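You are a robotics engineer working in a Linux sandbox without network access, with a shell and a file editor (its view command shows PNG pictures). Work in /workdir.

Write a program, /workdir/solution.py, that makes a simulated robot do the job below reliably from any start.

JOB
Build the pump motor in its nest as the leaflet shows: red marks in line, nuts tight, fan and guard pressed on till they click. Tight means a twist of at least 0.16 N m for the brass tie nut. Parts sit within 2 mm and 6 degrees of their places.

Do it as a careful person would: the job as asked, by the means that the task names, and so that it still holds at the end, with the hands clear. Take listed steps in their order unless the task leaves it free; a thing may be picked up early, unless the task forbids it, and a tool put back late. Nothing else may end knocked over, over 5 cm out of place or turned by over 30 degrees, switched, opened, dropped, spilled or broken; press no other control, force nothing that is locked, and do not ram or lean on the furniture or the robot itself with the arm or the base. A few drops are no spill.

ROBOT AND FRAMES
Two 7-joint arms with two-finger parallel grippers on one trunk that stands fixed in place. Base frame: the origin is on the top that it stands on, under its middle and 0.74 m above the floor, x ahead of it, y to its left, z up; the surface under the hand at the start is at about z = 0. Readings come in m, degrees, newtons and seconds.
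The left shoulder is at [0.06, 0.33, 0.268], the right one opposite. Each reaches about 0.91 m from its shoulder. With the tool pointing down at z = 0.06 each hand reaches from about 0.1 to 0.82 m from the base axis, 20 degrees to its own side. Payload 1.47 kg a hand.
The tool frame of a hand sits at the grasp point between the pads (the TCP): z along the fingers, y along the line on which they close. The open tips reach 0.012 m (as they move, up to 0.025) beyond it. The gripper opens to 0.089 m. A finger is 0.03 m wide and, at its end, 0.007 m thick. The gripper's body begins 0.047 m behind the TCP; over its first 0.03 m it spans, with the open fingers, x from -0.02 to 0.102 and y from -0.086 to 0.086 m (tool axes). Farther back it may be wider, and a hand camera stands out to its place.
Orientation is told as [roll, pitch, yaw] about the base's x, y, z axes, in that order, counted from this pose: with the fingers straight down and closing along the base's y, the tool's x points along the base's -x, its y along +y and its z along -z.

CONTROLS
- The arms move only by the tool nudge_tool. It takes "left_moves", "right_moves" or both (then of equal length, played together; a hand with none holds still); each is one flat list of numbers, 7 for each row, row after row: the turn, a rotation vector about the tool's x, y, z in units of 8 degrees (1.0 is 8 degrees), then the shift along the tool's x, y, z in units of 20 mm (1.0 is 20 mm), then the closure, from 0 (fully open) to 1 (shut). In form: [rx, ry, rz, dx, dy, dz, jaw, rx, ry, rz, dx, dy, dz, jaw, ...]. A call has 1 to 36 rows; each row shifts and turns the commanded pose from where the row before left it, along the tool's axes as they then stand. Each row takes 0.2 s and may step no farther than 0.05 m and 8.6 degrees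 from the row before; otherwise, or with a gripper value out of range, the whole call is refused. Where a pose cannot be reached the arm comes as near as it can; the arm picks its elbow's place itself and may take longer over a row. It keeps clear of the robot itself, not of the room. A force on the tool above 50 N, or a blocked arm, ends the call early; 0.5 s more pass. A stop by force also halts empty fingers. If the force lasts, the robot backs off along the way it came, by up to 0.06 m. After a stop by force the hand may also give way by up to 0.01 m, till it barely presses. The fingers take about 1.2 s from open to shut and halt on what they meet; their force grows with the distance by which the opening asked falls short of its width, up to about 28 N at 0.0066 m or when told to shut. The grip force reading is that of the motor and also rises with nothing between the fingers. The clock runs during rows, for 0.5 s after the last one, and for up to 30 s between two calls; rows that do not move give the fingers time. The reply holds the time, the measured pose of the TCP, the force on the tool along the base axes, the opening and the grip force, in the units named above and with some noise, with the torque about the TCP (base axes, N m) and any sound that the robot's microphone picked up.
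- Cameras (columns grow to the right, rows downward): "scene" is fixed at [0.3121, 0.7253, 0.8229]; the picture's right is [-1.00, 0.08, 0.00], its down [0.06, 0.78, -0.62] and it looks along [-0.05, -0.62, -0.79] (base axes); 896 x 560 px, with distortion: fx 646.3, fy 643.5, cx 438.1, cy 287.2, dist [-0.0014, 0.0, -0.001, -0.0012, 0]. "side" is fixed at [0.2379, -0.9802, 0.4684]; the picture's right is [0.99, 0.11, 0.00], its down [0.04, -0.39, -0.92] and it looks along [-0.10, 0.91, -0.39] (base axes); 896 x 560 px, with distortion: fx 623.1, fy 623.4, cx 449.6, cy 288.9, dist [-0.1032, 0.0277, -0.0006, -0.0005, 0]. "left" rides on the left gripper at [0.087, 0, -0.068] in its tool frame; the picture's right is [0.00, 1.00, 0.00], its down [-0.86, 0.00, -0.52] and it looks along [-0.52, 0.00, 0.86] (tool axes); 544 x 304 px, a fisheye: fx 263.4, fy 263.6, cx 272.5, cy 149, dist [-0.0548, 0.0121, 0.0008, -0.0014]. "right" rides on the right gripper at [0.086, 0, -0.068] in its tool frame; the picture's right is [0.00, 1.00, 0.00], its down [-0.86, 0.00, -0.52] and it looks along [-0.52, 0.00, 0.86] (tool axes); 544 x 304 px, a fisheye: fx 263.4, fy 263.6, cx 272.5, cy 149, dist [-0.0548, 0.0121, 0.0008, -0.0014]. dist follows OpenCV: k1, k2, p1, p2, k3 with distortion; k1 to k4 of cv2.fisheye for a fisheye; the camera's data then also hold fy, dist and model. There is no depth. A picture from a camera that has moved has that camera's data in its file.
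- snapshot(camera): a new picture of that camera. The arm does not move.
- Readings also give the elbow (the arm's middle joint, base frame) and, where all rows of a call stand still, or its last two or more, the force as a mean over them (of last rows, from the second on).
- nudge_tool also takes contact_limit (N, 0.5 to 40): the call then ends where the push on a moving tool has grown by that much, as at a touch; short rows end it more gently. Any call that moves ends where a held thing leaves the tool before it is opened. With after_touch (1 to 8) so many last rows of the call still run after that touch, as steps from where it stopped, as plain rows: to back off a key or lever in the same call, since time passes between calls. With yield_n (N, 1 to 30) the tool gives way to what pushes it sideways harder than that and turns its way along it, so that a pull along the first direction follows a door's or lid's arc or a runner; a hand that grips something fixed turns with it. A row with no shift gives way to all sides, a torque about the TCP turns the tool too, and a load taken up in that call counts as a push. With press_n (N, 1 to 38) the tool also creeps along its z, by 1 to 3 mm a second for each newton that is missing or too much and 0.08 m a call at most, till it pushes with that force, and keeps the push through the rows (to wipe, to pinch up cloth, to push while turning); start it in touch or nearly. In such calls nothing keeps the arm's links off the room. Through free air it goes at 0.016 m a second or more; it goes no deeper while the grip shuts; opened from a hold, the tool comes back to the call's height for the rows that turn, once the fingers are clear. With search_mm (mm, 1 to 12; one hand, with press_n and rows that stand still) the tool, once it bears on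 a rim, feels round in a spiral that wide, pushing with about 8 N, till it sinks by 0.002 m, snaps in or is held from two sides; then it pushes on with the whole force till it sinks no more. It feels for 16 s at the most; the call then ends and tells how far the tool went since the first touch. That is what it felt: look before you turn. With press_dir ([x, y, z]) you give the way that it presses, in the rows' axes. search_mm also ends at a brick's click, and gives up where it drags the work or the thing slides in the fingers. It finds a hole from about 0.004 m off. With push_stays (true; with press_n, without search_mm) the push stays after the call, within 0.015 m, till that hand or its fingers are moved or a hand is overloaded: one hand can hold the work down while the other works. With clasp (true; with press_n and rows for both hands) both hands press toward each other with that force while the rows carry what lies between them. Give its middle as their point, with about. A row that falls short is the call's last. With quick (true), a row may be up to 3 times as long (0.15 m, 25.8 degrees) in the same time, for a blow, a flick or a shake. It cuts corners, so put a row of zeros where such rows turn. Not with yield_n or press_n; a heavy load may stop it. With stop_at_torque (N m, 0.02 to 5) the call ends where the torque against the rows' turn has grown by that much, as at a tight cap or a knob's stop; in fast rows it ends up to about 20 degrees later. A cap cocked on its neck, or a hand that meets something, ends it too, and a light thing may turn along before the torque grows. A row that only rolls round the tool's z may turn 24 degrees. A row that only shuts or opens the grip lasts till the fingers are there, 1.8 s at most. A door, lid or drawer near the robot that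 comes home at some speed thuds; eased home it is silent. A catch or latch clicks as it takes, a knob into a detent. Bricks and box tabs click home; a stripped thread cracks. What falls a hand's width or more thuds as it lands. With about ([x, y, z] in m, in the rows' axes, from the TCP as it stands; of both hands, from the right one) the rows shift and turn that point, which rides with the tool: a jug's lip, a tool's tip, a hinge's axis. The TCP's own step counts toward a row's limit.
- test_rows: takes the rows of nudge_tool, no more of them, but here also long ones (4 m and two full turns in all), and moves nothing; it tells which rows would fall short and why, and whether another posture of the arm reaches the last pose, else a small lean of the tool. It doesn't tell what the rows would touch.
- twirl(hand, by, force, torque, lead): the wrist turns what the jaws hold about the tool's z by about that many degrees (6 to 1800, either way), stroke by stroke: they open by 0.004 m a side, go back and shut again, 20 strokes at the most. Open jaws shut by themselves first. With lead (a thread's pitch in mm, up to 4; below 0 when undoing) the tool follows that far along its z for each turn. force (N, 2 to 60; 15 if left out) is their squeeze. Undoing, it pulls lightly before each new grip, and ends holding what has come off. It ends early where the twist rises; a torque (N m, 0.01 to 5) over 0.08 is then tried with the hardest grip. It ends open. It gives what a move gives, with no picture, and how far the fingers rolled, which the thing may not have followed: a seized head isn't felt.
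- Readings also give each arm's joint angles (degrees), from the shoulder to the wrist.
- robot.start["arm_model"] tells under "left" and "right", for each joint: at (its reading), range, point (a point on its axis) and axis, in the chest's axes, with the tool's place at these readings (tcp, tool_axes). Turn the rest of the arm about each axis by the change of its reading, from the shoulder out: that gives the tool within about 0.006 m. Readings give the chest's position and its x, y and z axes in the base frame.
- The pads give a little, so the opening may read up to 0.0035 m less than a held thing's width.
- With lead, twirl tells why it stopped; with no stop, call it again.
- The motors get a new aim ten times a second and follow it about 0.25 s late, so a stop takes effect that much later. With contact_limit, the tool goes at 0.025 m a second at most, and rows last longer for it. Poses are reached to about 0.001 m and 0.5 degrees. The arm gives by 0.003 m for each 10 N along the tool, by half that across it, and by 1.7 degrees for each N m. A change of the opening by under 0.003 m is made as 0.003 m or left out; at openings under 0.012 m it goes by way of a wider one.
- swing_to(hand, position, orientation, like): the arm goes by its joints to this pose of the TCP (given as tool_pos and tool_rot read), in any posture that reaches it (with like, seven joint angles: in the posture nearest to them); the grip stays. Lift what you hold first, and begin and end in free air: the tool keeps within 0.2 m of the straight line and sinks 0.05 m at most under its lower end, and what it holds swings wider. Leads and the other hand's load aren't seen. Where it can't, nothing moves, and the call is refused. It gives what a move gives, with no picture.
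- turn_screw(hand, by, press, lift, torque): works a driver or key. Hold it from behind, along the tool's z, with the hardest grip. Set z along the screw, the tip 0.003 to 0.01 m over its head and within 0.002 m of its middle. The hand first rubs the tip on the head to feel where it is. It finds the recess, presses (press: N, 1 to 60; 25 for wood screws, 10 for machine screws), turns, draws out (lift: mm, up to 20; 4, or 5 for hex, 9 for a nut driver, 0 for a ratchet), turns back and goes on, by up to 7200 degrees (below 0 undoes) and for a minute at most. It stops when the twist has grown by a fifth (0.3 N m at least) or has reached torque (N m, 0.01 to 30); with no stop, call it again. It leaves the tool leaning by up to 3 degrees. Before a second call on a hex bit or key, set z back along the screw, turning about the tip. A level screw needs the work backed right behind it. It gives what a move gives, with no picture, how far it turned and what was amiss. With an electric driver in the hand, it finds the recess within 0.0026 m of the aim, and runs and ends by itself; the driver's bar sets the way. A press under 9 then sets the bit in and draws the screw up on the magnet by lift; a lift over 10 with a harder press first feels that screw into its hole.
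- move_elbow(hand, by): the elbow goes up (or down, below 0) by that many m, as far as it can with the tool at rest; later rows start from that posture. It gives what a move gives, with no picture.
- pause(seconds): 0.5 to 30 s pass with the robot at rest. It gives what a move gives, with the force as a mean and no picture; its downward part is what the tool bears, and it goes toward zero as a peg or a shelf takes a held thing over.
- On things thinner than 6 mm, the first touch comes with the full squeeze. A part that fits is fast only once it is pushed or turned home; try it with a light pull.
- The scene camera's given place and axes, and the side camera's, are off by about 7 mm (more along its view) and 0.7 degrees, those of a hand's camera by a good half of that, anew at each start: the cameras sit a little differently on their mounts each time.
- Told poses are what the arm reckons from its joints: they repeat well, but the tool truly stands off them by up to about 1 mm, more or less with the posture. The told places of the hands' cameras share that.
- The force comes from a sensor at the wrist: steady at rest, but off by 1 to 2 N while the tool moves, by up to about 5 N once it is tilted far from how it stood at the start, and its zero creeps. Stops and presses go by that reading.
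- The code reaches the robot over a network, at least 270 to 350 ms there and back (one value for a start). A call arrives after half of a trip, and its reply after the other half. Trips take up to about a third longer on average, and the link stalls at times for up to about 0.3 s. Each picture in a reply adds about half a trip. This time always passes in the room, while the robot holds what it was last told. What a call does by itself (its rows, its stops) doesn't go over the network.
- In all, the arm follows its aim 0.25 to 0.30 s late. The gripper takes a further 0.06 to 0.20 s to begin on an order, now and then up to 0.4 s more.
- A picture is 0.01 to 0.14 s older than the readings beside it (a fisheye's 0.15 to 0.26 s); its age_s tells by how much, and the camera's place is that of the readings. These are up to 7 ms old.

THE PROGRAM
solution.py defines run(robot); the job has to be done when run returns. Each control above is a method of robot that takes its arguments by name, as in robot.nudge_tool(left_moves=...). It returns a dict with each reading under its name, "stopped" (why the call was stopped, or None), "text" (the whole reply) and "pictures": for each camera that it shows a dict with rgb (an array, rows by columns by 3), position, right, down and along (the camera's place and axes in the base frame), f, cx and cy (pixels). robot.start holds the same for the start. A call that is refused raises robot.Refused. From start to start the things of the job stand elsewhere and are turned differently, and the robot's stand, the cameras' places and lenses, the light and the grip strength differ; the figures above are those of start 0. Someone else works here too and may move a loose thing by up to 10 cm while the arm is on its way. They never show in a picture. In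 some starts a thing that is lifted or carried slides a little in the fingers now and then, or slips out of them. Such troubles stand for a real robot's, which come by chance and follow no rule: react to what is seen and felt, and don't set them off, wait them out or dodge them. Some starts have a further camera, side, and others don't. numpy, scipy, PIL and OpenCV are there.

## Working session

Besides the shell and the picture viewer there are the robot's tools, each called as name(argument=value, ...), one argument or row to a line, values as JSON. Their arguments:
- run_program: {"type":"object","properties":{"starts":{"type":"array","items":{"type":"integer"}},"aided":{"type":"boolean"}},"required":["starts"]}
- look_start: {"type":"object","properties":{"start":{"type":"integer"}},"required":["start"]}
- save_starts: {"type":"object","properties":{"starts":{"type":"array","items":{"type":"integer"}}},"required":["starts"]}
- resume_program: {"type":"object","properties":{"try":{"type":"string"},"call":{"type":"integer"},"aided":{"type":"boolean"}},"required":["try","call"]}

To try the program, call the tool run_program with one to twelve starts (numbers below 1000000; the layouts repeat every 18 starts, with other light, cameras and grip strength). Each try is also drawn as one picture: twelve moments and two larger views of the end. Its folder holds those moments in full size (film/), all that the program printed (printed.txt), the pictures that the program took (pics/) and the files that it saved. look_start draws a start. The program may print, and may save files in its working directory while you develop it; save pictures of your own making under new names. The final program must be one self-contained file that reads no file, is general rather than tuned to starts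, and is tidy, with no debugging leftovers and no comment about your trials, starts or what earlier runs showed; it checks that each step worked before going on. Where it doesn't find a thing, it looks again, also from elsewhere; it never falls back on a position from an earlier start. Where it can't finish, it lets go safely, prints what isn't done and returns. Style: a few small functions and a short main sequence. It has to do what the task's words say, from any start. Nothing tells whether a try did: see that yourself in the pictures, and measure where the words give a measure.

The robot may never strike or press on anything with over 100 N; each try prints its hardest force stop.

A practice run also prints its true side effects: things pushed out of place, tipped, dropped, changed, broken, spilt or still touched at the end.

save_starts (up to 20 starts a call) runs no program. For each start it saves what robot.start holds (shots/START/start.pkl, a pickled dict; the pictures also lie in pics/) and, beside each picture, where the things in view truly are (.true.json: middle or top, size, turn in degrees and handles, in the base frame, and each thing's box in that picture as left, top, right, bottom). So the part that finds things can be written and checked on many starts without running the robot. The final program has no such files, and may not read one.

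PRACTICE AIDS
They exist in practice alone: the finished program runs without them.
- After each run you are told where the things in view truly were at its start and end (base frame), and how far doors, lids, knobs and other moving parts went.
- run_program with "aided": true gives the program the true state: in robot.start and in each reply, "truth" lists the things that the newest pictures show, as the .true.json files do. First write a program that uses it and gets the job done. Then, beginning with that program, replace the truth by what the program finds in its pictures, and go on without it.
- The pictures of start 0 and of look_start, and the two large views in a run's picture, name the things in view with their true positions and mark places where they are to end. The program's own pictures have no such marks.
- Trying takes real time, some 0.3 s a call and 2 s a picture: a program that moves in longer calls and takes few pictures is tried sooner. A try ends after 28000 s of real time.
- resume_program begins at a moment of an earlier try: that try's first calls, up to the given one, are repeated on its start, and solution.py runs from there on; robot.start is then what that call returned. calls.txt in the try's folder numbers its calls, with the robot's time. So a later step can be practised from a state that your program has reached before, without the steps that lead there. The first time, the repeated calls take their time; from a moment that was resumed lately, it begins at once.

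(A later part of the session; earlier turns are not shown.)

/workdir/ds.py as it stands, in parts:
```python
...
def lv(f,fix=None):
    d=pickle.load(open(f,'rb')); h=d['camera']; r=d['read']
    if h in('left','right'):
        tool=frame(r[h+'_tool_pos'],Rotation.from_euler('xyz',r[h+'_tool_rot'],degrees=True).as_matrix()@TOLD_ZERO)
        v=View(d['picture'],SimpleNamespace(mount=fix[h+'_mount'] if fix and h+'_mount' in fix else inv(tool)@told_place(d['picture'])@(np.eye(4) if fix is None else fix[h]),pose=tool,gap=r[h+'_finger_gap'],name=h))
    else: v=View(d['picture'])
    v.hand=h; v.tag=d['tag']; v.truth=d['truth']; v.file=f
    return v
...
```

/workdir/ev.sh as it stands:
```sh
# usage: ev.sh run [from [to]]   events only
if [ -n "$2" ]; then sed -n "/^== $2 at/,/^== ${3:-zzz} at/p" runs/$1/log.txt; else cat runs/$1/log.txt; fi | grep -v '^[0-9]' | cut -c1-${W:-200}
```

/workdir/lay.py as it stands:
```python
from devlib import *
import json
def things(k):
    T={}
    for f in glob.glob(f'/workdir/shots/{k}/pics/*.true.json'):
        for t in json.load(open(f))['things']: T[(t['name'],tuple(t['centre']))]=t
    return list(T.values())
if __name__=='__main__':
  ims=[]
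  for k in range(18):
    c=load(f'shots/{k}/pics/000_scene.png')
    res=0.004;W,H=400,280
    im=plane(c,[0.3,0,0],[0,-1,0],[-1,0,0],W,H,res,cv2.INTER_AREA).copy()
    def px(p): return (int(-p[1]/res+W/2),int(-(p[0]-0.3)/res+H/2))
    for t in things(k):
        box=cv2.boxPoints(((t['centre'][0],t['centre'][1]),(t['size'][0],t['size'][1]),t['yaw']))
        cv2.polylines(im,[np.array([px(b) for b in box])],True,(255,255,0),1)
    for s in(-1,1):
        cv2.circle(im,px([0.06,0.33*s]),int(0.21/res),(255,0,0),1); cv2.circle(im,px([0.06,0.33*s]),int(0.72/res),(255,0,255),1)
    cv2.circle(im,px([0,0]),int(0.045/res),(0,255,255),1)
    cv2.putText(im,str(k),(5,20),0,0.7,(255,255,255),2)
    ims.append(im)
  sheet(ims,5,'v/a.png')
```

```bash
cd /workdir && cat src/p6*; cat src/p3z*; cat wrap.py | head -120; cat dev.py | head -60
```

```text
# ---------------------------------------------------------------- finding and measuring parts

SURVEY = [(x * (-1) ** row - 0.03, y, 0) for row, y in enumerate(np.linspace(0.5, -0.5, 6)) for x in (0.13, -0.13)]
BULKY_FIRST = (CRANKCASE, SHIELD, GUARD, STATOR, ROTOR, ROD, ECCENTRIC, SPACER, NUT, NUT, FAN, COLLAR, BEARING, BEARING, RED_BEARING)
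ONE_VIEW = {ROTOR: 0.72, CRANKCASE: 0.85}      # how much a single view counts for the parts that other things resemble
SEARCH = [(x, y, 0) for x in (-0.28, -0.06, 0.16) for y in np.linspace(-0.66, 0.66, 7)]


def fit_part(views, thing, aside, up, rock):
    """The worth and the place of a part's outline, within so many mm aside and up, and degrees of tilt."""
    outline = thing.kind.outline if thing.outline is None else thing.outline
    worth, pose = fit_pose(views, outline, thing.pose, (aside, aside, up, rock, rock, 3 if thing.kind.period else 0.01))
    return worth, Thing(thing.kind, pose)


def judge(views, thing, free=False):
    """How sure it is that a part is about there (1 is sure enough), and its exact place. If free, it may rise and tilt."""
    alike, thing = refine(views, thing, (2.5, 2.5, 2 * free, 7 * free, 7 * free, 6), 6 if free else 4)
    if thing.outline is None:
        return alike / 0.5 * thing.possible, thing
    period = thing.kind.period or 1
    spreads, spins = (2, 3, 5) if free else (2, 0.2, 0.05), lattice(yaw=wrap(np.arange(0, period, 3), period))
    pose = scan_outline(views, thing.outline, fit_part(views, thing, *spreads)[1].pose @ spins)
    worth, thing = fit_part(views, Thing(thing.kind, pose), *spreads)
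    return np.sqrt(max(alike, 0) * worth) / 0.48 * thing.possible, thing


def measure(views, thing):
    """As judge; the part keeps its height and tilt, and the way up, unless the views clearly show others."""
    if thing.kind.underside is not None:
        flipped = judge(views, thing.flipped)
        thing = flipped[1] if flipped[0] > max(judge(views, thing)[0], 1) else thing
    free = judge(views, thing, free=True)
    kept = judge(views, free[1].levelled if free[1].plain else thing)
    return free if not free[1].plain and free[0] > max(kept[0] + 0.15, 0.9) else kept


def surest(findings):
    return max(findings, key=lambda finding: finding[0], default=(0, None))


def inspect(cell, kind, spot, rests):
    """Looks for a part round a spot; from two more sides where it doesn't plainly stand there. Returns as judge."""
    views = [cell.look_at(spot * [1, 1, 0])]
    if views[0] is None:
        return 0, None
    search = [(views[0], spot, 0.13)]
    sure, thing = surest(judge(views, thing) for _, thing in recognise(views, kind, [kind.rest], search)[:3])
    best = sure * ONE_VIEW.get(kind, 1), thing
    if best[0] >= 1:
        return best
    on_nest = [shifted(rest, NEST_TOP * UP) for rest in rests if apart(spot, cell.nest[:3, 3]) < 0.12]
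    found = recognise(views, kind, rests + on_nest, search)
    if not found or found[0][0] < 0.3:
        return best
    spot, heading = found[0][1].centre, yaw_of(views[0].tool)
    for toward in (heading + 60, heading - 60):
        places = [(aside, toward + more, 0) for aside in (0.1, 0.15) for more in (0, 45, -45)]
        views += filter(None, [cell.look_at(spot, places=places, arms=[views[0].arm])])
    return surest([best] + [measure(views, thing) for thing in [thing for _, thing in found if apart(thing.centre, spot) < 0.025][:4]])


def hints(views, kind, rests, count):
    """So many spots, well apart, at which the views hint at a part."""
    spots = []
    for alike, thing in recognise(views, kind, rests, [(view, view.eye, 0.55 * view.eye[2]) for view in views]):
        spots += [thing.centre] * bool(alike > 0.2 and all(apart(thing.centre, spot) > 0.04 for spot in spots))
    return spots[:count]


def leads(cell, kind, last, survey):
    """Spots at which to look for a part, and how it may lie: where it was last, where a survey hints at it, then all over."""
    if last:
        yield last.centre, kind.any_way
    for rests in ([kind.rest], kind.standing):
        yield from ((spot, kind.standing) for spot in hints(survey, kind, rests, 3))
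    for area in sorted(carry(cell.nest, SEARCH), key=lambda area: apart(area, last.centre if last else cell.nest[:3, 3])):
        views = list(filter(None, [cell.look_at(area, 0.1)]))
        yield from ((spot, kind.any_way) for spot in hints(views, kind, kind.any_way, 2))


def locate(cell, kind, survey=()):
    """Finds a part that is not yet known. The longer nothing better turns up, the less sure a find has to be."""
    last = next((thing for thing in cell.lost if thing.kind is kind), None)
    finds, visited = [], []
    for spot, rests in leads(cell, kind, last, survey):
        if all(apart(spot, each) > 0.04 or len(rests) > tried for each, tried in visited):
            sure, thing = inspect(cell, kind, spot, rests)
            visited.append((spot, len(rests)))
            if sure > 0.7:
                finds.append((sure * 0.75 ** sum(apart(thing.centre, each) < 0.025 for each in cell.blanks), thing))
        if surest(finds)[0] >= np.clip(1.12 - 0.04 * len(visited), 0.75, 1):
            break
    if not finds:
        raise Trouble(f"the {kind.name} can't be found")
    cell.lost = [thing for thing in cell.lost if thing is not last]
    cell.things.append(surest(finds)[1])
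    return cell.things[-1]


def whereabouts(cell, kind):
    """The part of a kind that was handled last; it is looked for if it is lost."""
    if any(thing.kind is kind for thing in cell.lost):
        return locate(cell, kind)
    return [thing for thing in cell.things if thing.kind is kind][-1]


def confirm(cell, thing, finding):
    """Updates a part's place from a finding, or counts the part as lost."""
    if finding[0] < max(0.6 - 0.07 * cell.doubts, 0.35):
        cell.lose(thing)
        cell.doubts += 1
        raise Mishap(f"the {thing.kind.name} is not where it was")
    cell.things.remove(thing)
    cell.things.append(finding[1])
    return finding[1]


def in_sight(view, outline, pose, cylinders):
    """The part of an outline that no cylinder hides."""
    return outline[visible(carry(pose, outline[:, :3]), view.eye, cylinders)]


def motor_outline(cell, view, hiding, kinds=None):
    """The edges of the motor as far as it is built, or else of the nest, that a view shows past some cylinders."""
    if not cell.built:
        return placed(in_sight(view, NEST, cell.nest, hiding), inv(cell.motor) @ cell.nest)
    shown = []
    for index, (thing, step) in enumerate(zip(cell.built, STEPS)):
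        covers = np.concatenate([hiding] + [thing.cylinders for thing in cell.built[index + 1:]])
        if kinds is None or thing.kind in kinds:
            shown.append(placed(in_sight(view, thing.kind.outline, cell.motor @ step.seat, covers), step.seat))
    return np.concatenate(shown)


def sight_motor(cell, view, held=None):
    """The worth and the motor's pose as a view shows it past a held part."""
    outline = motor_outline(cell, view, Thing(held.kind, view.tool @ held.pose).cylinders if held else MAST)
    steps = np.arange(-3, 3.1, 0.75)
    pose = scan_outline([view], outline, cell.motor @ lattice(x=steps, y=steps, yaw=(0, -2, 2)))
    return fit_pose([view], outline, pose, (1.5, 1.5, 0.01, 0.01, 0.01, 1.5), (2, 1.5, 1, 1))


def seated(cell, view, step):
    """Whether a view shows a part at its seat rather than well above it."""
    seat = sight_motor(cell, view)[1] @ step.seat
    pose = scan_outline([view], step.kind.outline, seat @ lattice(x=(0, -0.6, 0.6), y=(0, -0.6, 0.6), z=range(-1, 12)))
    worth, thing = fit_part([view], Thing(step.kind, pose), 0.5, 1, 0.05)
    return worth > 0.15 and thing.position[2] - seat[2, 3] < 7 * MM


def mark_angle(cell, view):
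    """By how many degrees a view shows the eccentric's red mark turned out of line."""
    motor, outline = sight_motor(cell, view)[1], motor_outline(cell, view, MAST, (ECCENTRIC, RED_BEARING))
    poses = motor @ lattice(yaw=range(360))
    red = sample(redness(view.blurred(1)), view.pixels(carry(poses, MM * np.array([(21, 0, 88.3), (22.5, 0, 88.3)]))))
    middle = ndimage.gaussian_filter1d(red.sum(1), 5, mode="wrap").argmax()
    steps = np.arange(-2.5, 2.6, 0.5)
    pose = scan_outline([view], outline, poses[middle] @ lattice(x=steps, y=steps, yaw=range(-8, 9, 2)))
    pose = fit_pose([view], outline, pose, (1, 1, 0.01, 0.01, 0.01, 3), (1.5, 1, 1))[1]
    return yaw_of(inv(motor + cell.nest @ upright([0, 0, 0], -90)) @ pose)


def find_nest(cell):
    """Finds the nest and, behind it, the leaflet; where they don't show, the hands look round from higher up."""
    views = [View(picture) for picture in cell.robot.start["pictures"].values()]
    for heading in (0, 50, -50, None):
        score, nest = spot_nest(views)
        if score > 0.05:
            turned = [nest @ upright([0, 0, 0], degrees) for degrees in (0, 90, -90) if abs(yaw_of(nest) + degrees) < 75]
            score, cell.leaflet, cell.nest = surest((*fit_leaflet(views, each), each) for each in turned)
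            if score > 0.25 * len(views):
                return
        if heading is None:
            raise Trouble("the nest and the leaflet can't be found")
        for arm in cell.arms:
            arm.move(tool_pose([0.3, 0.2 * arm.side, 0.4], yaw_of(arm.pose) + heading, 10))
        views = [arm.look() for arm in cell.arms] + [View(cell.robot.snapshot(camera="scene")["pictures"]["scene"])]


def calibrate_cameras(cell):
    """Learns from views of the nest how each hand's camera truly sits, and where the nest is. Returns some of the views."""
    for arm in cell.arms:
        middle, views = cell.nest[:3, 3], []
        for twist, higher, aside in ((-135, 0, 0), (-45, 0, 0), (0, 0.09, 0), (0, 0, 0.11), (45, 0, 0), (135, 0, 0)):
            heading = bearing(middle - arm.shoulder) + twist
            places = [(aside + more, heading + toward, up) for more in (0, 0.06) for toward in (0, 90, 180, 270) for up in (0, 0.05)]
            views += filter(None, [cell.look_at(middle, higher, places, [arm], [heading + more for more in (0, -20, 20)])])
        if len(views) < 2:
            raise Trouble(f"the {arm.name} hand can't look at the nest")
        arm.mount, cell.nest, worth = calibrate(views, cell.nest)
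        if worth < 0.2:
            raise Trouble(f"the {arm.name} camera doesn't show the nest clearly")
    cell.motor = cell.nest @ upright([0, 0, 0], -90)
    for view in views:
        view.pose = view.tool @ view.arm.mount
    return views[:2] + views[4:5]

# ---------------------------------------------------------------- recognising parts

def aspect(kind, pose, eye):
    """How a part looks to a hand camera at a place: points in its own frame, and the tone to be expected at each."""
    centre, size = kind.height / 2 * UP, np.hypot(kind.radius, kind.height / 2) + 5 * MM
    eye, step = carry(inv(pose), eye), np.clip(size / 32, 0.5 * MM, 1.2 * MM)
    distance = norm(eye - centre)
    axes = Rotation.align_vectors(eye - centre, UP)[0].as_matrix()
    rays = centre + grid([0, 0, 0], size, step) @ axes.T - eye
    rays /= norm(rays, axis=-1, keepdims=True)
    depth, colours, sure = np.full(rays.shape[:2], np.inf), np.full(rays.shape[:2], BENCH), np.ones(rays.shape[:2], bool)
    for *sizes, colour in kind.tubes:
        reached, normals = meet_tube(eye, rays, *np.array(sizes) * MM)
        mirrors_bench = (rays - 2 * normals * np.sum(rays * normals, -1, keepdims=True)) @ pose[2, :3] < 0.1
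        nearer = reached < depth
        depth[nearer], colours[nearer] = reached[nearer], colour
        sure[nearer] = ~(mirrors_bench[nearer] & (colour in (METAL, BRASS)))
    missed = np.isinf(depth)
    colours[missed & ndimage.binary_fill_holes(~missed)] = kind.hole
    away, nearest = ndimage.distance_transform_edt(missed, return_indices=True)
    tones = tone(cv2.GaussianBlur(PALETTE[colours], (0, 0), distance / 260 / step))
    chosen = np.random.default_rng(0).permutation(np.flatnonzero(sure & ((away * step < 5 * MM) | (colours != BENCH))))[:400]
    points = eye + rays * depth[tuple(nearest)][..., None]
    return points.reshape(-1, 3)[chosen], tones.reshape(-1, 3)[chosen], (colours >= SHADE).ravel()[chosen]


def meet_tube(eye, rays, x, y, inner, outer, bottom, top):
    """How far rays go till they meet an upright tube (infinite if they miss it), and its normals there."""
    start, flat = eye[:2] - (x, y), rays[..., :2]
    a, b = np.sum(flat ** 2, -1) + 1e-12, flat @ start

    def crossings(radius):
        with np.errstate(invalid="ignore"):
            root = np.sqrt(b ** 2 - a * (start @ start - radius ** 2))
        return (-b - root) / a, (-b + root) / a

    (enter, leave), (bore, wall) = crossings(outer), crossings(inner)
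    near, far = np.sort((np.array([bottom, top])[:, None, None] - eye[2]) / (rays[..., 2] + 1e-12), 0)
    reached = np.maximum(enter, near)
    reached = np.where((reached > bore) & (reached < wall), wall, reached)
    radial = start + flat * reached[..., None]
    normals = np.where((reached == near)[..., None], UP, np.dstack([radial / (norm(radial, axis=-1, keepdims=True) + 1e-12), 0 * a]))
    return np.where(reached <= np.minimum(leave, far), reached, np.inf), normals


def likeness(view, poses, points, tones, ground):
    """How well a view agrees with a part's aspect at each of many poses: 1 if fully, 0 if only by chance."""
    pixels = view.pixels(carry(poses, points))
    seen, plain, clear = (sample(image, pixels) for image in (view.usable, view.tones, view.cleared))

    def discord(roll):
        misses = np.where(np.roll(ground, roll)[:, None], clear, plain) - np.roll(tones, roll, 0)
        return np.sum(seen * (1 - np.exp(-np.einsum("pnc,pnc->pn", misses, misses))), 1) + 1e-6

    return (1 - 2 * discord(0) / (discord(1) + discord(2))) * np.minimum(1, 1.3 * seen.mean(1))


def refine(views, thing, spreads, rounds=4, count=60):
    """The likeness and the place of a part near a given one. Spreads (mm, degrees) are along the base's axes."""
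    aspects = [aspect(thing.kind, thing.pose, view.eye) for view in views]
    dice, middle, spreads = np.random.default_rng(0), np.zeros(6), np.array(spreads, float)
    pivot, idle = frame(thing.centre), thing.pose[:3, 2] * (thing.kind.period == 0)
    for _ in range(rounds):
        values = middle + np.vstack([np.zeros(6), dice.normal(0, spreads, (count, 6))])
        values[:, 3:] -= np.outer(values[:, 3:] @ idle, idle)
        poses = pivot @ motions(values) @ inv(pivot) @ thing.pose
        scores = np.mean([likeness(view, poses, *each) for view, each in zip(views, aspects)], 0)
        best = values[np.argsort(-scores)[:count // 8]]
        middle, spreads = best.mean(0), 0.3 * spreads + 0.8 * best.std(0)
    return scores.max(), Thing(thing.kind, poses[scores.argmax()])


def correlate(shown, points, tones, half):
    """How well tones at level points (in cells) go with a map of tones, at each shift."""
    shown, pattern = shown - tones.mean(0), np.zeros((2 * half + 1, 2 * half + 1, 4), np.float32)
    tones = tones - tones.mean(0)
    np.add.at(pattern, tuple(np.round(points + half).astype(int).T[:2]), np.c_[tones, np.ones(len(tones))])
    spread = cv2.matchTemplate(np.sum(shown ** 2, -1), pattern[..., 3], cv2.TM_CCORR) + np.sum(tones ** 2)
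    return 2 * cv2.matchTemplate(shown, pattern[..., :3], cv2.TM_CCORR) / spread


def candidates(view, kind, rest, middle, reach):
    """The likeliest places, within reach of a spot, of a part that rests in a given way."""
    points, tones, _ = aspect(kind, rest, 2 * view.eye[2] * UP)
    points, step = carry(rest, points), view.eye[2] / 170
    half = int(norm(points[:, :2], axis=1).max() / step) + 2
    spots = grid([*middle[:2], np.median(points[:, 2])], reach + half * step, step)
    pixels, spots = view.pixels(spots), spots[half:-half, half:-half]
    turns, found = range(0, 360 if 15 < tilt_of(rest) < 165 else kind.period, 12) or [0], []
    for image, expected in ((view.tones, tones), (view.cleared, cleared(tones))):
        shown = sample(image * view.usable[..., None], pixels)
        scores = [correlate(shown, points @ turn(UP, -degrees) / step, expected, half) for degrees in turns]
        best, scores = np.argmax(scores, 0), np.max(scores, 0) * (norm((spots - middle)[..., :2], axis=-1) < reach)
        for _ in range(2):
            peak = np.unravel_index(scores.argmax(), scores.shape)
            found.append((scores[peak], Thing(kind, upright(spots[peak] * [1, 1, 0], turns[best[peak]]) @ rest)))
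            scores[norm(spots - spots[peak], axis=-1) < 0.018] = 0
    return [each for each in found if each[0] > 0.3]


def best_views(views, thing, count):
    """The views that show a part best."""
    def worth(view):
        seen = sample(view.usable, view.pixels(thing.balls[:, :3])).mean()
        return (seen > 0.5) * seen ** 2 * (view.eye[2] / norm(view.eye - thing.position)) ** 4 / view.eye[2]

    return [view for view in sorted(views, key=worth, reverse=True)[:count] if worth(view) > 0]


def recognise(views, kind, rests, searches):
    """Places of a kind of part with their likeness, best first. A search is a view, a spot and a reach."""
    found = []
    for rest in rests:
        proposed = [each for view, *where in searches for each in candidates(view, kind, rest, *where)]
        tried = []
        for _, thing in sorted(proposed, key=lambda each: -each[0]):
            showing = best_views(views, thing, 3)
            new = all(np.sum(np.abs(thing.pose - each.pose)[:2] * [0.02, 0, 0.02, 1]) > 0.012 for each in tried)
            if showing and new and len(tried) < min(2 + len(searches), 8):
                tried.append(thing)
                found.append(refine(showing, thing, (2, 2, 0, 0, 0, 6), 3, 40))
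    return sorted(found, key=lambda each: -each[0])
"""development wrapper: logs what prog.py does, with the truth beside it when aided"""
import os,sys,time,json,pickle,traceback,numpy as np
import prog
from prog import *
from dev import Spy,number
from ds import NAMES,true_pose
KINDS={k.name:k for k in NAMES.values()}
VERIFY=()
class P(pickle.Pickler):
    def persistent_id(s,o): return o.name if isinstance(o,Kind) else None
class U(pickle.Unpickler):
    def persistent_load(s,i): return KINDS[i]
def short(k): return k.name.replace('-sealed bearing','').split()[-1][:5]
def save(cell,name):
    spy,rd=cell.robot,cell.reading; cell.robot=cell.reading=None; sh=cell.shown; cell.shown=None
    P(open(f'my/ck_{name}.pkl','wb')).dump((spy.n,cell)); cell.robot,cell.reading,cell.shown=spy,rd,sh; spy.say(f'== {name} at call {spy.n} cpu {time.process_time():.0f}')
def patch(spy,cell,soft=()):
    say=spy.say; known={}
    def err(t):
        if t is None: return ''
        s=f'{short(t.kind)} [{t.position[0]*1e3:.1f} {t.position[1]*1e3:.1f} {t.position[2]*1e3:.1f}] y{yaw_of(t.pose):.0f} t{tilt_of(t.pose):.0f}'
        T=[x for x in spy.seen if NAMES.get(x['name']) is t.kind]
        if not T: return s
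        x=min(T,key=lambda x:apart(x['centre'],t.centre)); Q=true_pose(x); d=(t.position-Q[:3,3])*1e3
        return s+f" ERR {d[0]:.1f},{d[1]:.1f},{d[2]:.1f}"+(f" y{wrap(yaw_of(t.pose)-yaw_of(Q),t.kind.period):.1f}" if t.kind.period else '')+(f" truetilt {x['tilt']} c{x['centre']}" if x['tilt']>2 and not(t.kind is ROD and x['tilt']<12) else '')
    def hook(name,before=None,after=None):
        f=getattr(prog,name)
        def g(*a,**k):
            if before: before(*a,**k)
            r=f(*a,**k)
            if after:
                o=after(r,*a,**k)
                if o is not None: return o
            return r
        setattr(prog,name,g)
    def tag(s): spy.tag=s.replace(' ','')
    hook('calibrate_cameras',lambda c:(say('nest',c.nest[:2,3].round(3),round(yaw_of(c.nest)),'leaflet',c.leaflet[:2,3].round(3),round(yaw_of(c.leaflet))),tag('cal')))
    hook('calibrate',after=lambda r,V,N:say('CAL',len(V),r[1][:2,3].round(4),round(yaw_of(r[1]),1),round(r[2],2)))
    hook('take_stock',lambda c,v:(save(c,'stock'),tag('survey')))
    hook('inspect',lambda c,k,s,w:tag('insp'+short(k)),lambda r,c,k,s,w:say('INSPECT',short(k),s[:2].round(3),f'{r[0]:.2f}',err(r[1])))
    hook('locate',after=lambda r,*a:say('LOCATED',err(r)))
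    hook('confirm',lambda c,t,f:say('CONFIRM',f'{f[0]:.2f}',err(f[1])))
    hook('take',lambda c,t:tag('take'+short(t.kind)),lambda r,c,t:say('TAKEN',r.way.arm.name,err(r.way.arm.load)))
    hook('reach_over',after=lambda r,c,w:over(r[1],c,r[0]))
    over=(lambda r,c,t:say('OVER',short(t.kind),r.way.arm.name,'rank',r.rank,'lean',round(lean_of(r.way.goal[2,:3])),'heading',round(yaw_of(r.way.goal)),'crowd',round(c.crowding(moved_balls(r.way.goal,hand_shape(approach_gap(t.kind)))),2)))
    hook('set_aside',lambda c,a:tag('aside'+short(a.held.kind)))
    hook('line_up',lambda c,w:tag('line'+short(STEPS[min(len(c.built),14)].kind)))
    hook('mark_angle',after=lambda r,c,v:say('MARK',round(r,1),'true',[round(wrap(t['yaw']-yaw_of(c.nest)+90),1) for n in ('weighted eccentric','flanged crankcase') for t in spy.seen if t['name']==n]))
    def after_tight(r,c,s):
        say('TIGHT',r)
        if number() in VERIFY:
            arm=prog.reach_in(c,s,[grasp_of(NUT,tool_pose([0,0,0],0)[:3,:3],[])],approach_gap(NUT))
            say('VERIFY',c.call('twirl',hand=arm.name,by=90,force=15,torque=0.17,lead=1.0)['text'][-300:]); arm.open_to(arm.gap); arm.withdraw()
    hook('tighten',after=after_tight)
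    hook('step_back',lambda c,a:tag('seat'+short(STEPS[min(len(c.built),14)].kind)))
    hook('sight_motor',after=lambda r,c,v,h=None:say('MOTOR',f'{r[0]:.2f}',((r[1]-c.motor)[:2,3]*1e3).round(1),round(yaw_of(r[1])-yaw_of(c.motor),1)))
    hook('insert',lambda a,s,h:say('HOME',(h[:3,3]*1e3).round(1)))
    def after_seated(r,c,v,s):
        out=[]
        for t in spy.seen:
            if t['name'] in NAMES and apart(t['centre'],c.motor[:3,3])<0.06:
                q=carry(inv(c.motor),true_pose(t)[:3,3] if t['name']!='piston rod' else t['centre'])*1e3
                out.append(f"{short(NAMES[t['name']])} {q[0]:.1f},{q[1]:.1f} z{t['foot_top_z'][0]*1e3:.0f} y{wrap(t['yaw']-yaw_of(c.motor)):.0f} t{t['tilt']}")
        say('SEATED',short(s.kind),r,'TRUE','; '.join(out))
        if 'seated' in soft: return True
    hook('seated',after=after_seated)
    hook('persist',lambda c,a,s:save(c,f's{STEPS.index(s)}') if a is prog.fit else None)
    hook('clear_hands',lambda c:save(c,'end'))
    def pr(*a): say('PRINT',*a); print(*a)
    prog.print=pr
def main(robot,soft=(),steps=None):
    name='new'
    if robot.start['clock']>0:
        name=json.load(open('/workdir/resume.json'))[str(number())]
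        n,cell=U(open(name,'rb')).load(); spy=cell.robot=Spy(robot,n); cell.reading=robot.start; cell.__dict__.setdefault('blanks',[])
    else:
        spy=Spy(robot); cell=Cell(spy)
    patch(spy,cell,soft)
    try:
        if name=='new': prog.find_nest(cell); prog.take_stock(cell,prog.calibrate_cameras(cell))
        for step in STEPS[len(cell.built):steps]: prog.assemble(cell,step)
        prog.print('built')
    except (Trouble,Mishap,robot.Refused) as t: prog.print('STOPPED',t,len(cell.built))
    except Exception: spy.say(traceback.format_exc()); raise
    prog.clear_hands(cell)
import os, json, time, pickle, numpy as np
from PIL import Image
np.set_printoptions(precision=4,suppress=True,linewidth=200)
CAP=2700
def number(): return int(os.getcwd().split('start')[-1].split('_')[0])
class Spy:
    """logs calls and saves each snapshot with camera data, readings and truth"""
    def __init__(s,robot,n=0):
        s.robot=robot; s.start=robot.start; s.Refused=robot.Refused; s.last=robot.start; s.n=n; s.tag=''
        s.note(robot.start); os.makedirs('my',exist_ok=True); s.log=open('log.txt','w')
        pickle.dump(robot.start,open('my/start.pkl','wb'))
    def note(s,r):
        s.seen=r.get('truth') or s.__dict__.get('seen',[])
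    def say(s,*a,**k): print(*a,file=s.log,flush=True)
    def __getattr__(s,name):
        if name.startswith('__'): raise AttributeError(name)
        def call(**kw):
            try: r=getattr(s.robot,name)(**kw)
            except s.Refused as e:
                s.say(f'- {name} REFUSED',str(e)[:200],{k:np.round(v,3).tolist() for k,v in kw.items() if k in('position','like')}); raise
            s.n+=1; s.note(r)
            if r.get('clock',0)>CAP: s.say('CAPPED'); raise SystemExit
            if name=='snapshot':
                pic=r['pictures'][kw['camera']]
                d=dict(picture=pic,camera=kw['camera'],read={k:v for k,v in s.last.items() if k not in('pictures','text','arm_model','truth')},truth=r.get('truth'),tag=s.tag)
                pickle.dump(d,open(f'my/{s.n:04d}_{s.tag}.pkl','wb')); s.say(f'{s.n} snap {kw["camera"]} {s.tag}')
            elif name=='test_rows': s.say(f'{s.n} test',r['text'][:330])
            else:
                s.last=r; h=kw.get('hand') or ('left' if 'left_moves' in kw else 'right')
                opt=' '.join(f'{k[:7]}={np.round(v,4).tolist() if not isinstance(v,(str,bool)) else v}' for k,v in kw.items() if k not in('hand','left_moves','right_moves','position','orientation','like'))
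                known=('clock','left_','right_','chest','left joints','right joints','truth')
                extra=[l for l in r['text'].split('\n') if not l.startswith(known)]
                f=lambda v:' '.join(map(str,v))
                s.say(f"{s.n} {r['clock']} {name[:5]} {h[0]} {opt} p[{f(np.round(np.array(r[h+'_tool_pos'])*1000,1))}] r[{f(r[h+'_tool_rot'])}] F[{f(r.get(h+'_mean force',r[h+'_wrist_force']))}] g{r[h+'_finger_gap']*1000:.1f}",
                      'q[%s]'%f(np.round(r[h+'_joint angles']).astype(int)) if name=='swing_to' or abs(r[h+'_joint angles'][2])>12 else '',' | '.join(extra)[:420])
            return r
        return call
def save(cell,name):
    spy=cell.robot; cell.robot=None; rd=cell.reading; cell.reading=None
    pickle.dump((spy.n,cell),open(f'my/ck_{name}.pkl','wb')); cell.robot=spy; cell.reading=rd; spy.say(f'== {name} at call {spy.n}')
def resume(robot):
    """resume.json: {start number: checkpoint file}"""
    if robot.start['clock']==0: return None
    n,cell=pickle.load(open(json.load(open('/workdir/resume.json'))[str(number())],'rb'))
    cell.robot=Spy(robot,n); cell.reading=robot.start
    return cell
```

```bash
cd /workdir && grep -h 'SEATED .* False' runs/031_*/log.txt | head; for s in 164 166 169; do echo == $s; cat runs/031_start$s/printed.txt | grep -E "Trying|Stopped|built" | uniq -c | cut -c1-150; done; W=170 sh ev.sh 031_start169 | grep -n -i -E "mark|eccentric" | head -70
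```

```text
SEATED crank False TRUE shiel -0.2,0.3 z10 y179 t0; black -0.2,0.3 z21 y12 t0; stato -0.2,0.3 z18 y-114 t0; rotor -0.2,0.3 z17 y-170 t0; space -0.2,1.3 z56 y90 t0; crank -0.2,0.3 z51 y-1 t0
== 164
      1 Trying again: the fingers didn't close on the rotor.
      1 Trying again: the crankcase slipped out of the fingers.
      1 Trying again: the rotor lies otherwise than it seemed.
      1 built
== 166
      1 Trying again: the black-sealed bearing slipped out of the fingers.
      7 Trying again: the black-sealed bearing lies otherwise than it seemed.
      2 Trying again: the fingers didn't get round the piston rod.
      1 Trying again: the fingers didn't close on the piston rod.
      5 Trying again: the fingers didn't get round the piston rod.
      1 Trying again: the fan is not where it was.
      1 built
== 169
      1 Trying again: the eccentric is not where it was.
      1 Trying again: no hand could grip the eccentric where it was.
      2 Trying again: the eccentric lies otherwise than it seemed.
      5 Trying again: the fingers can't get round the eccentric.
32:PRINT Trying again: the eccentric is not where it was.
43:PRINT Trying again: no hand could grip the eccentric where it was.
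176:PRINT Trying again: the eccentric lies otherwise than it seemed.
184:PRINT Trying again: the eccentric lies otherwise than it seemed.
195:MARK 4.2 true [3.5, -2.5]
198:PRINT Trying again: the fingers can't get round the eccentric.
200:MARK 4.3 true [3.5, -2.5]
203:PRINT Trying again: the fingers can't get round the eccentric.
205:MARK 3.7 true [3.5, -2.5]
208:PRINT Trying again: the fingers can't get round the eccentric.
210:MARK 3.4 true [3.5, -2.5]
213:PRINT Trying again: the fingers can't get round the eccentric.
215:MARK 3.4 true [3.5, -2.5]
218:PRINT Trying again: the fingers can't get round the eccentric.
220:MARK 3.6 true [3.5, -2.5]
224:MARK 0.1 true [1.5, -2.5]
236:MARK 2.1 true [1.5, -2.5]
248:MARK 0.3 true [1.5, -1.5]
```

```bash
cd /workdir && grep -n -B14 'SEATED .* False' runs/031_*/log.txt | cut -c1-260 | tail -16; cat sh1.py; cat ds.py | head -70
```

```text
runs/031_start173/log.txt-578-470 snap left linecrank
runs/031_start173/log.txt-579-MOTOR 0.40 [ 1.2 -0.4] 0.1
runs/031_start173/log.txt-580-MOTOR 0.33 [ 0.2 -0.2] 0.1
runs/031_start173/log.txt-581-HOME [203.4 198.8  84. ]
runs/031_start173/log.txt-582-471 937.2 nudge l contact=4 p[203.7 199.4 111.1] r[0.0 0.0 1.0] F[0.53 -0.35 -1.67] g80.1  
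runs/031_start173/log.txt-583-472 938.9 nudge l contact=4 p[203.1 198.5 109.3] r[0.0 0.0 1.0] F[0.51 -0.16 -1.55] g80.1  
runs/031_start173/log.txt-584-473 942.5 nudge l contact=4 p[203.0 198.4 99.2] r[0.0 0.0 1.0] F[0.55 -0.34 -1.72] g80.1  
runs/031_start173/log.txt-585-474 946.6 nudge l contact=4 p[203.2 198.7 84.6] r[0.0 0.0 1.0] F[0.8 0.4 -0.1] g80.1  stopped in row 16 (left hand): the force on the tool changed by as much as was asked; the commanded pose now lies on the row's line, as far alon
runs/031_start173/log.txt-586-475 948.0 nudge l  p[203.2 198.6 84.6] r[0.0 0.0 1.0] F[0.64 -0.09 -0.41] g85.7  
runs/031_start173/log.txt-587-476 950.3 nudge l  p[203.1 198.9 177.1] r[-0.1 0.0 0.9] F[0.6 -0.2 -0.5] g85.7  
runs/031_start173/log.txt-588-477 951.9 nudge l  p[247.6 199.6 176.8] r[-0.1 0.1 1.0] F[0.3 -0.1 -0.2] g85.7  
runs/031_start173/log.txt-589-478 953.1 nudge l  p[247.2 199.6 176.6] r[0.0 0.0 1.0] F[0.5 -0.09 -0.47] g85.7  
runs/031_start173/log.txt-590-479 snap left seatcrank
runs/031_start173/log.txt-591-MOTOR 0.16 [2.9 3.1] 0.8
runs/031_start173/log.txt:592:SEATED crank False TRUE shiel -0.2,0.3 z10 y179 t0; black -0.2,0.3 z21 y12 t0; stato -0.2,0.3 z18 y-114 t0; rotor -0.2,0.3 z17 y-170 t0; space -0.2,1.3 z56 y90 t0; crank -0.2,0.3 z51 y-1 t0
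"""usage: sh1.py out run:call ...   whole pictures, side by side"""
import sys; from ds import *
ims=[]
for a in sys.argv[2:]:
    run,ns=a.split(':')
    for n in ns.split(','):
        f=glob.glob(f'runs/{run}/my/{int(n):04d}_*.pkl')[0]; v=lv(f); im=gam(v.rgb).copy(); cv2.putText(im,f'{run[-2:]}:{n} {v.tag}',(4,14),0,0.45,(255,255,0),1); ims.append(im)
sheet(ims,3 if len(ims)>4 else 2,f'v/{sys.argv[1]}.png')
from prog import *
import pickle,glob
from types import SimpleNamespace
from devlib import sheet
from lay import things
np.set_printoptions(precision=4,suppress=True,linewidth=200)
def lv(f,fix=None):
    d=pickle.load(open(f,'rb')); h=d['camera']; r=d['read']
    if h in('left','right'):
        tool=frame(r[h+'_tool_pos'],Rotation.from_euler('xyz',r[h+'_tool_rot'],degrees=True).as_matrix()@TOLD_ZERO)
        v=View(d['picture'],SimpleNamespace(mount=fix[h+'_mount'] if fix and h+'_mount' in fix else inv(tool)@told_place(d['picture'])@(np.eye(4) if fix is None else fix[h]),pose=tool,gap=r[h+'_finger_gap'],name=h))
    else: v=View(d['picture'])
    v.hand=h; v.tag=d['tag']; v.truth=d['truth']; v.file=f
    return v
def views(run,pat,fix=None): return [lv(f,fix) for f in sorted(glob.glob(f'/workdir/runs/{run}/my/*_{pat}.pkl'))]
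def gam(im,g=0.7): return (255*(np.clip(im,0,255)/255)**g).astype(np.uint8)
def patch(v,P,half,n=240):
    a=np.array(P)-v.eye; a/=np.linalg.norm(a); r=v.pose[:3,0]-a*(a@v.pose[:3,0]); r/=np.linalg.norm(r); d=np.cross(a,r)
    s=np.linspace(-half,half,n); pts=np.array(P)+s[None,:,None]*r+s[:,None,None]*d
    return gam(sample(v.rgb,v.pixels(pts),cv2.INTER_CUBIC))
NAMES={'end shield':SHIELD,'black-sealed bearing':BEARING,'small stator':STATOR,'small rotor':ROTOR,'brass spacer':SPACER,'flanged crankcase':CRANKCASE,'weighted eccentric':ECCENTRIC,'red-sealed bearing':RED_BEARING,'piston rod':ROD,'blue collar':COLLAR,'brass tie nut':NUT,'white fan':FAN,'four-legged guard':GUARD}
def true_pose(t):
    k=NAMES[t['name']]; P=upright([*t['centre'][:2],t['foot_top_z'][0]],t['yaw'])
    if k is ROD: return upright([*t['centre'][:2],0],t['yaw'])@frame([0.0195,0,0.0033],turn([0,1,0],9.6))
    P=P@upright([{CRANKCASE:.009,ECCENTRIC:-.004}.get(k,0),0,0])
    return P if k.period else upright(P[:3,3])
RUNS=['010_start%d'%k for k in (18,20,22,25,29,31,32,33,34)]
def cal(run): return pickle.load(open(f'/workdir/runs/{run}/cal.pkl','rb'))
def parts(k,N): return [t for t in things(k%18) if t['name'] in NAMES and apart(t['centre'],N[:3,3])<0.75]

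def ck0(run,name):
    import wrap
    return wrap.U(open(f'/workdir/runs/{run}/my/ck_{name}.pkl','rb')).load()[1]
def mounts(run):
    c=ck(run,'stock'); return {a.name+'_mount':a.mount for a in c.arms}
def draw(v,things,S=3,half=0.06,n=360,centre=None):
    """a patch round the first thing with the things' outlines"""
    c=v.pixels(things[0].centre if centre is None else centre); r=half*v.picture['f']/norm(v.eye-things[0].centre); k=n/(2*r)
    M=np.array([[k,0,n/2-k*c[0]],[0,k,n/2-k*c[1]]]); im=gam(cv2.warpAffine(v.rgb,M,(n,n),flags=cv2.INTER_CUBIC))
    for t,col in zip(things,[(255,255,0),(255,0,255),(0,255,255)]):
        for p in v.pixels(carry(t.pose,t.kind.outline[:,:3])): cv2.circle(im,np.round(M@[*p,1]).astype(int),1,col,-1)
    return im
def ck(run,name):
    c=ck0(run,name)
    for k,v in dict(refused=[],blanks=[],doubts=0,clicks=0,shown=None).items(): c.__dict__.setdefault(k,v)
    return c
```

```bash
cd /workdir && grep -n "MARK 4.2" runs/031_start169/log.txt; n=$(grep -n "MARK 4.2" runs/031_start169/log.txt | cut -d: -f1); sed -n "$((n)),$((n+50))p" runs/031_start169/log.txt | cut -c1-230
```

```text
1157:MARK 4.2 true [3.5, -2.5]
MARK 4.2 true [3.5, -2.5]
963 test every row is in reach
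964 2304.3 swing r  p[250.7 -132.5 172.1] r[-0.1 0.0 91.2] F[-0.2 0.7 1.0] g25.6 q[43 -37 3 159 2 58 133] 
965 test every row is in reach
966 2305.6 nudge r  p[250.7 -132.5 172.2] r[-0.1 0.0 91.2] F[-0.27 0.79 1.06] g25.6  
967 snap right linered
968 2308.9 nudge r contact=10 p[251.5 -177.4 171.7] r[-0.1 -0.1 91.2] F[-0.1 1.0 1.1] g25.6  
969 2309.9 nudge r  p[251.6 -177.1 171.9] r[-0.1 0.0 91.2] F[-0.17 0.95 1.08] g25.6  
970 snap right linered
MOTOR 0.37 [3.7 0.7] -0.4
MOTOR 0.28 [ 3.6 -0.1] -0.3
971 2312.2 nudge r  p[251.6 -177.1 171.8] r[-0.1 0.0 91.2] F[-0.18 0.94 1.09] g48.8  
972 2313.2 nudge r contact=10 p[255.0 -178.2 172.0] r[0.4 -0.1 90.7] F[-0.4 1.0 1.0] g48.8  
973 2316.2 nudge r contact=10 p[255.5 -177.1 119.7] r[0.0 0.1 90.7] F[-0.3 1.0 0.9] g48.8  
974 2318.3 nudge r contact=4 p[256.2 -176.5 113.3] r[-0.2 0.0 91.2] F[-0.6 0.4 2.1] g48.8  stopped in row 6 (right hand): the force on the tool changed by as much as was asked; the commanded pose now lies on the row's line, as far
PRINT Trying again: the fingers can't get round the eccentric.
975 2319.9 nudge r  p[254.7 -178.7 171.8] r[-0.1 -0.1 91.3] F[0.0 0.9 1.0] g48.8  
976 2320.9 nudge r  p[251.1 -176.7 171.7] r[-0.1 0.0 91.3] F[-0.2 0.8 1.1] g48.8  
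977 2322.3 nudge r  p[250.7 -132.5 172.7] r[-0.1 0.1 91.3] F[-0.2 0.7 0.8] g48.8  
MOTOR 0.28 [-3.3 -0.4] 0.5
MARK 4.3 true [3.5, -2.5]
978 test every row is in reach
979 2323.8 swing r  p[254.8 -132.6 172.3] r[0.0 0.0 91.2] F[-0.2 0.8 1.2] g48.8 q[42 -36 3 158 2 58 132] 
980 test every row is in reach
981 2325.1 nudge r  p[254.3 -132.4 172.2] r[-0.1 0.0 91.3] F[-0.33 0.87 1.16] g48.8  
982 snap right linered
983 2328.1 nudge r contact=10 p[254.8 -177.2 172.2] r[-0.1 -0.1 90.7] F[-0.2 0.9 0.9] g48.8  
984 2329.1 nudge r  p[254.9 -176.9 172.3] r[-0.1 0.0 90.8] F[-0.2 0.92 0.94] g48.8  
985 snap right linered
MOTOR 0.39 [0.7 0.2] 0.1
MOTOR 0.39 [0.8 0.3] -0.2
986 2330.8 nudge r  p[254.9 -176.9 172.3] r[-0.1 0.0 90.8] F[-0.22 0.94 0.94] g48.8  
987 2333.9 nudge r contact=10 p[255.7 -177.9 119.1] r[0.0 0.0 90.7] F[-0.3 0.9 1.0] g48.8  
988 2335.7 nudge r contact=4 p[256.5 -177.4 113.8] r[-0.1 0.0 90.7] F[-1.2 0.1 2.9] g48.8  stopped in row 5 (right hand): the force on the tool changed by as much as was asked; the commanded pose now lies on the row's line, as far
PRINT Trying again: the fingers can't get round the eccentric.
989 2337.3 nudge r  p[255.2 -176.3 172.4] r[-0.1 -0.1 90.8] F[-0.1 1.2 1.0] g48.8  
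990 2338.7 nudge r  p[253.5 -132.6 171.2] r[-0.1 0.1 90.8] F[-0.4 0.8 0.6] g48.8  
MOTOR 0.27 [-3.6 -0.7] 1.5
MARK 3.7 true [3.5, -2.5]
991 test every row is in reach
992 2340.2 swing r  p[255.3 -131.9 171.5] r[-0.1 0.0 90.2] F[-0.2 0.8 0.9] g48.8 q[42 -36 3 158 2 58 133] 
993 test every row is in reach
994 2341.5 nudge r  p[255.3 -131.9 171.5] r[-0.1 0.0 90.3] F[-0.17 0.85 0.94] g48.8  
995 snap right linered
996 2344.7 nudge r contact=10 p[255.3 -177.1 171.3] r[-0.1 0.0 90.3] F[-0.1 1.0 1.0] g48.8  
997 2345.7 nudge r  p[255.5 -176.9 171.5] r[-0.1 0.0 90.3] F[-0.08 0.99 0.97] g48.8  
998 snap right linered
MOTOR 0.37 [0.4 0.1] 0.2
MOTOR 0.40 [-0.   0.2] -0.3
999 2347.4 nudge r  p[255.4 -176.9 171.5] r[-0.1 0.0 90.3] F[-0.07 0.96 0.98] g48.8  
1000 2350.4 nudge r contact=10 p[255.8 -177.0 119.5] r[0.0 0.0 90.2] F[-0.2 0.8 0.9] g48.8  
```

```bash
cd /workdir && grep -E "^CAL|^nest" runs/031_start169/log.txt; sed -n "1125,1157p" runs/031_start169/log.txt | cut -c1-330; sed -n "1207,1290p" runs/031_start169/log.txt | grep -E "MOTOR|MARK|PRINT|contact=4|swing" | cut -c1-150; python - <<'E'
from ds import *
v=lv(sorted(glob.glob('runs/031_start169/my/0970_*.pkl'))[0])
for t in v.truth:
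    if 'nest' in t['name'] or 'eccentric' in t['name'] or 'crank' in t['name'] or 'rotor' in t['name']: print(t['name'],t['centre'],t['yaw'])
E
```

```text
nest [ 0.27  -0.155] 0 leaflet [ 0.613 -0.142] -2
CAL 6 [ 0.2549 -0.1601] -0.1 0.78
CAL 6 [ 0.2541 -0.1596] -0.5 0.67
CONFIRM 1.10 eccen [257.1 8.9 0.0] y-172 t0 ERR -0.9,2.3,0.0 y-0.9
939 2260.6 nudge r contact=5 p[260.5 10.3 45.3] r[-0.4 -0.3 -170.9] F[-0.4 0.9 0.8] g35.6  
940 2262.4 nudge r contact=5 p[259.8 9.0 34.1] r[0.3 0.0 -170.9] F[-0.3 1.1 1.1] g35.6  
941 2264.2 nudge r  p[259.9 9.1 34.4] r[0.3 0.0 -170.6] F[-0.01 0.54 1.31] g19.6  
942 2265.6 nudge r  p[259.3 10.1 70.9] r[0.2 0.0 -170.6] F[-0.6 1.0 0.0] g19.6  
943 2267.2 nudge r  p[260.4 10.1 129.0] r[0.2 0.0 -170.6] F[-0.3 0.7 0.0] g19.6  
TAKEN right eccen [257.8 9.5 94.6] y-171 t0 ERR -1.1,-0.4,0.6 y-4.8
944 test every row is in reach
945 2268.8 swing r  p[260.3 10.4 169.7] r[0.2 0.0 -170.6] F[-0.5 0.8 0.3] g19.6 q[56 -10 3 138 1 52 50] 
946 2271.8 swing r  p[252.7 -202.3 178.1] r[0.4 -0.3 -92.7] F[-0.2 1.0 0.2] g19.6 q[34 -50 0 164 0 65 -53] 
947 test every row is in reach
948 2273.1 nudge r  p[252.8 -202.1 178.2] r[0.4 -0.3 -92.7] F[-0.21 0.96 0.16] g19.6  
949 snap right lineeccen
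950 2276.1 nudge r contact=10 p[254.9 -157.2 178.4] r[0.4 0.2 -92.2] F[-0.2 0.8 0.0] g19.6  
951 2277.1 nudge r  p[254.8 -157.5 178.2] r[0.4 0.2 -92.2] F[-0.21 0.78 0.15] g19.6  
952 snap right lineeccen
MOTOR 0.43 [-3.4  0.8] -0.2
MOTOR 0.37 [-3.4  0.4] -0.2
HOME [ 251.3 -156.9  114.4]
953 2279.8 nudge r contact=4 p[250.6 -157.3 162.8] r[0.3 0.2 -92.7] F[-0.24 0.94 0.42] g19.6  
954 2281.4 nudge r contact=4 p[251.1 -156.7 160.6] r[-0.1 -0.2 -92.8] F[-0.17 0.84 0.39] g19.6  
955 2284.8 nudge r contact=4 p[252.3 -156.7 150.9] r[0.4 0.3 -92.8] F[0.13 0.86 0.5] g19.6  
956 2291.5 nudge r contact=4 p[252.5 -157.0 114.7] r[0.5 -0.2 -92.9] F[-0.1 0.9 1.4] g19.6  stopped in row 30 (right hand): the force on the tool changed by as much as was asked; the commanded pose now lies on the row's line, as far along as the tool got
957 2293.2 nudge r  p[251.8 -156.8 114.8] r[0.5 -0.2 -92.9] F[-0.1 0.92 1.0] g25.6  
958 2295.1 nudge r  p[251.4 -156.8 178.2] r[0.5 -0.1 -92.9] F[-0.2 1.0 0.9] g25.6  
959 2296.1 nudge r  p[254.5 -157.0 178.3] r[0.4 -0.2 -92.9] F[-0.3 1.1 1.0] g25.6  
960 2297.7 nudge r  p[252.6 -202.4 177.7] r[0.4 -0.1 -92.9] F[-0.1 1.2 0.8] g25.6  
961 2298.7 nudge r  p[252.7 -202.0 178.0] r[0.4 -0.2 -92.8] F[-0.1 1.02 0.89] g25.6  
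962 snap right seateccen
MOTOR 0.33 [-0.6 -0.1] 0.0
SEATED eccen True TRUE shiel 0.3,2.7 z10 y-179 t0; black 0.3,2.7 z72 y-60 t0; black 0.3,2.7 z21 y-132 t0; stato 0.3,2.7 z18 y-3 t0; rotor 0.3,2.7 z17 y-157 t0; space 0.3,2.7 z56 y-136 t0; crank 0.2,3.2 z51 y-0 t0; eccen 0.3,2.5 z80 y6 t0; nut -0.0,46.7 z78 y-95 t0; nut 0.5,-41.4 z78 y103 t0
MOTOR 0.37 [-0.7 -0.1] 0.0
MARK 4.2 true [3.5, -2.5]
1001 2352.2 nudge r contact=4 p[256.7 -176.5 114.0] r[-0.1 0.0 90.2] F[-0.9 0.8 1.9] g48.8  stopped in row 5 (right hand): the force on the tool chang
PRINT Trying again: the fingers can't get round the eccentric.
MOTOR 0.26 [-3.6 -1.2] 1.9
MARK 3.4 true [3.5, -2.5]
1005 2356.9 swing r  p[256.3 -131.9 171.2] r[-0.1 0.0 90.3] F[-0.1 0.8 0.9] g48.8 q[42 -36 3 158 2 58 133] 
MOTOR 0.36 [ 0.4 -0.1] 0.2
MOTOR 0.40 [-0.3 -0. ] -0.2
1014 2369.1 nudge r contact=4 p[256.1 -176.8 112.9] r[0.3 0.0 89.8] F[-0.4 0.4 1.1] g48.4  stopped in row 6 (right hand): the force on the tool change
PRINT Trying again: the fingers can't get round the eccentric.
MOTOR 0.26 [-3.7 -1.2] 2.0
MARK 3.4 true [3.5, -2.5]
1018 2373.8 swing r  p[256.0 -131.8 172.0] r[-0.1 0.0 89.8] F[-0.2 0.6 0.9] g48.8 q[42 -36 4 158 3 58 133] 
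MOTOR 0.35 [ 0.4 -0. ] 0.3
MOTOR 0.38 [-0.3  0. ] -0.1
1027 2386.3 nudge r contact=4 p[256.2 -176.8 112.5] r[0.3 0.0 90.0] F[-0.6 0.6 1.1] g48.8  stopped in row 6 (right hand): the force on the tool change
PRINT Trying again: the fingers can't get round the eccentric.
MOTOR 0.25 [-3.6 -1.2] 2.0
MARK 3.6 true [3.5, -2.5]
1031 2390.8 swing r  p[256.0 -132.1 171.3] r[0.0 0.3 90.0] F[-0.2 0.6 0.8] g48.8 q[41 -35 4 158 2 58 133] 
MOTOR 0.38 [-0.2 -0.1] 0.0
MOTOR 0.40 [-0.3  0. ] -0.3
1040 2403.3 nudge r contact=4 p[255.8 -177.1 107.9] r[0.0 -0.1 90.0] F[-0.29 0.74 1.04] g48.8  
MOTOR 0.37 [-0.3 -0.2] 0.1
MARK 0.1 true [1.5, -2.5]
1049 2416.9 swing r  p[393.8 -91.3 121.5] r[0.0 -0.1 -150.2] F[-0.2 0.8 0.8] g48.8 q[37 -2 -2 138 0 44 6] 
small rotor [0.254, -0.16, 0.07] 110.0
flanged crankcase [0.255, -0.151, 0.074] -93.0
weighted eccentric [0.254, -0.164, 0.088] -87.0
```

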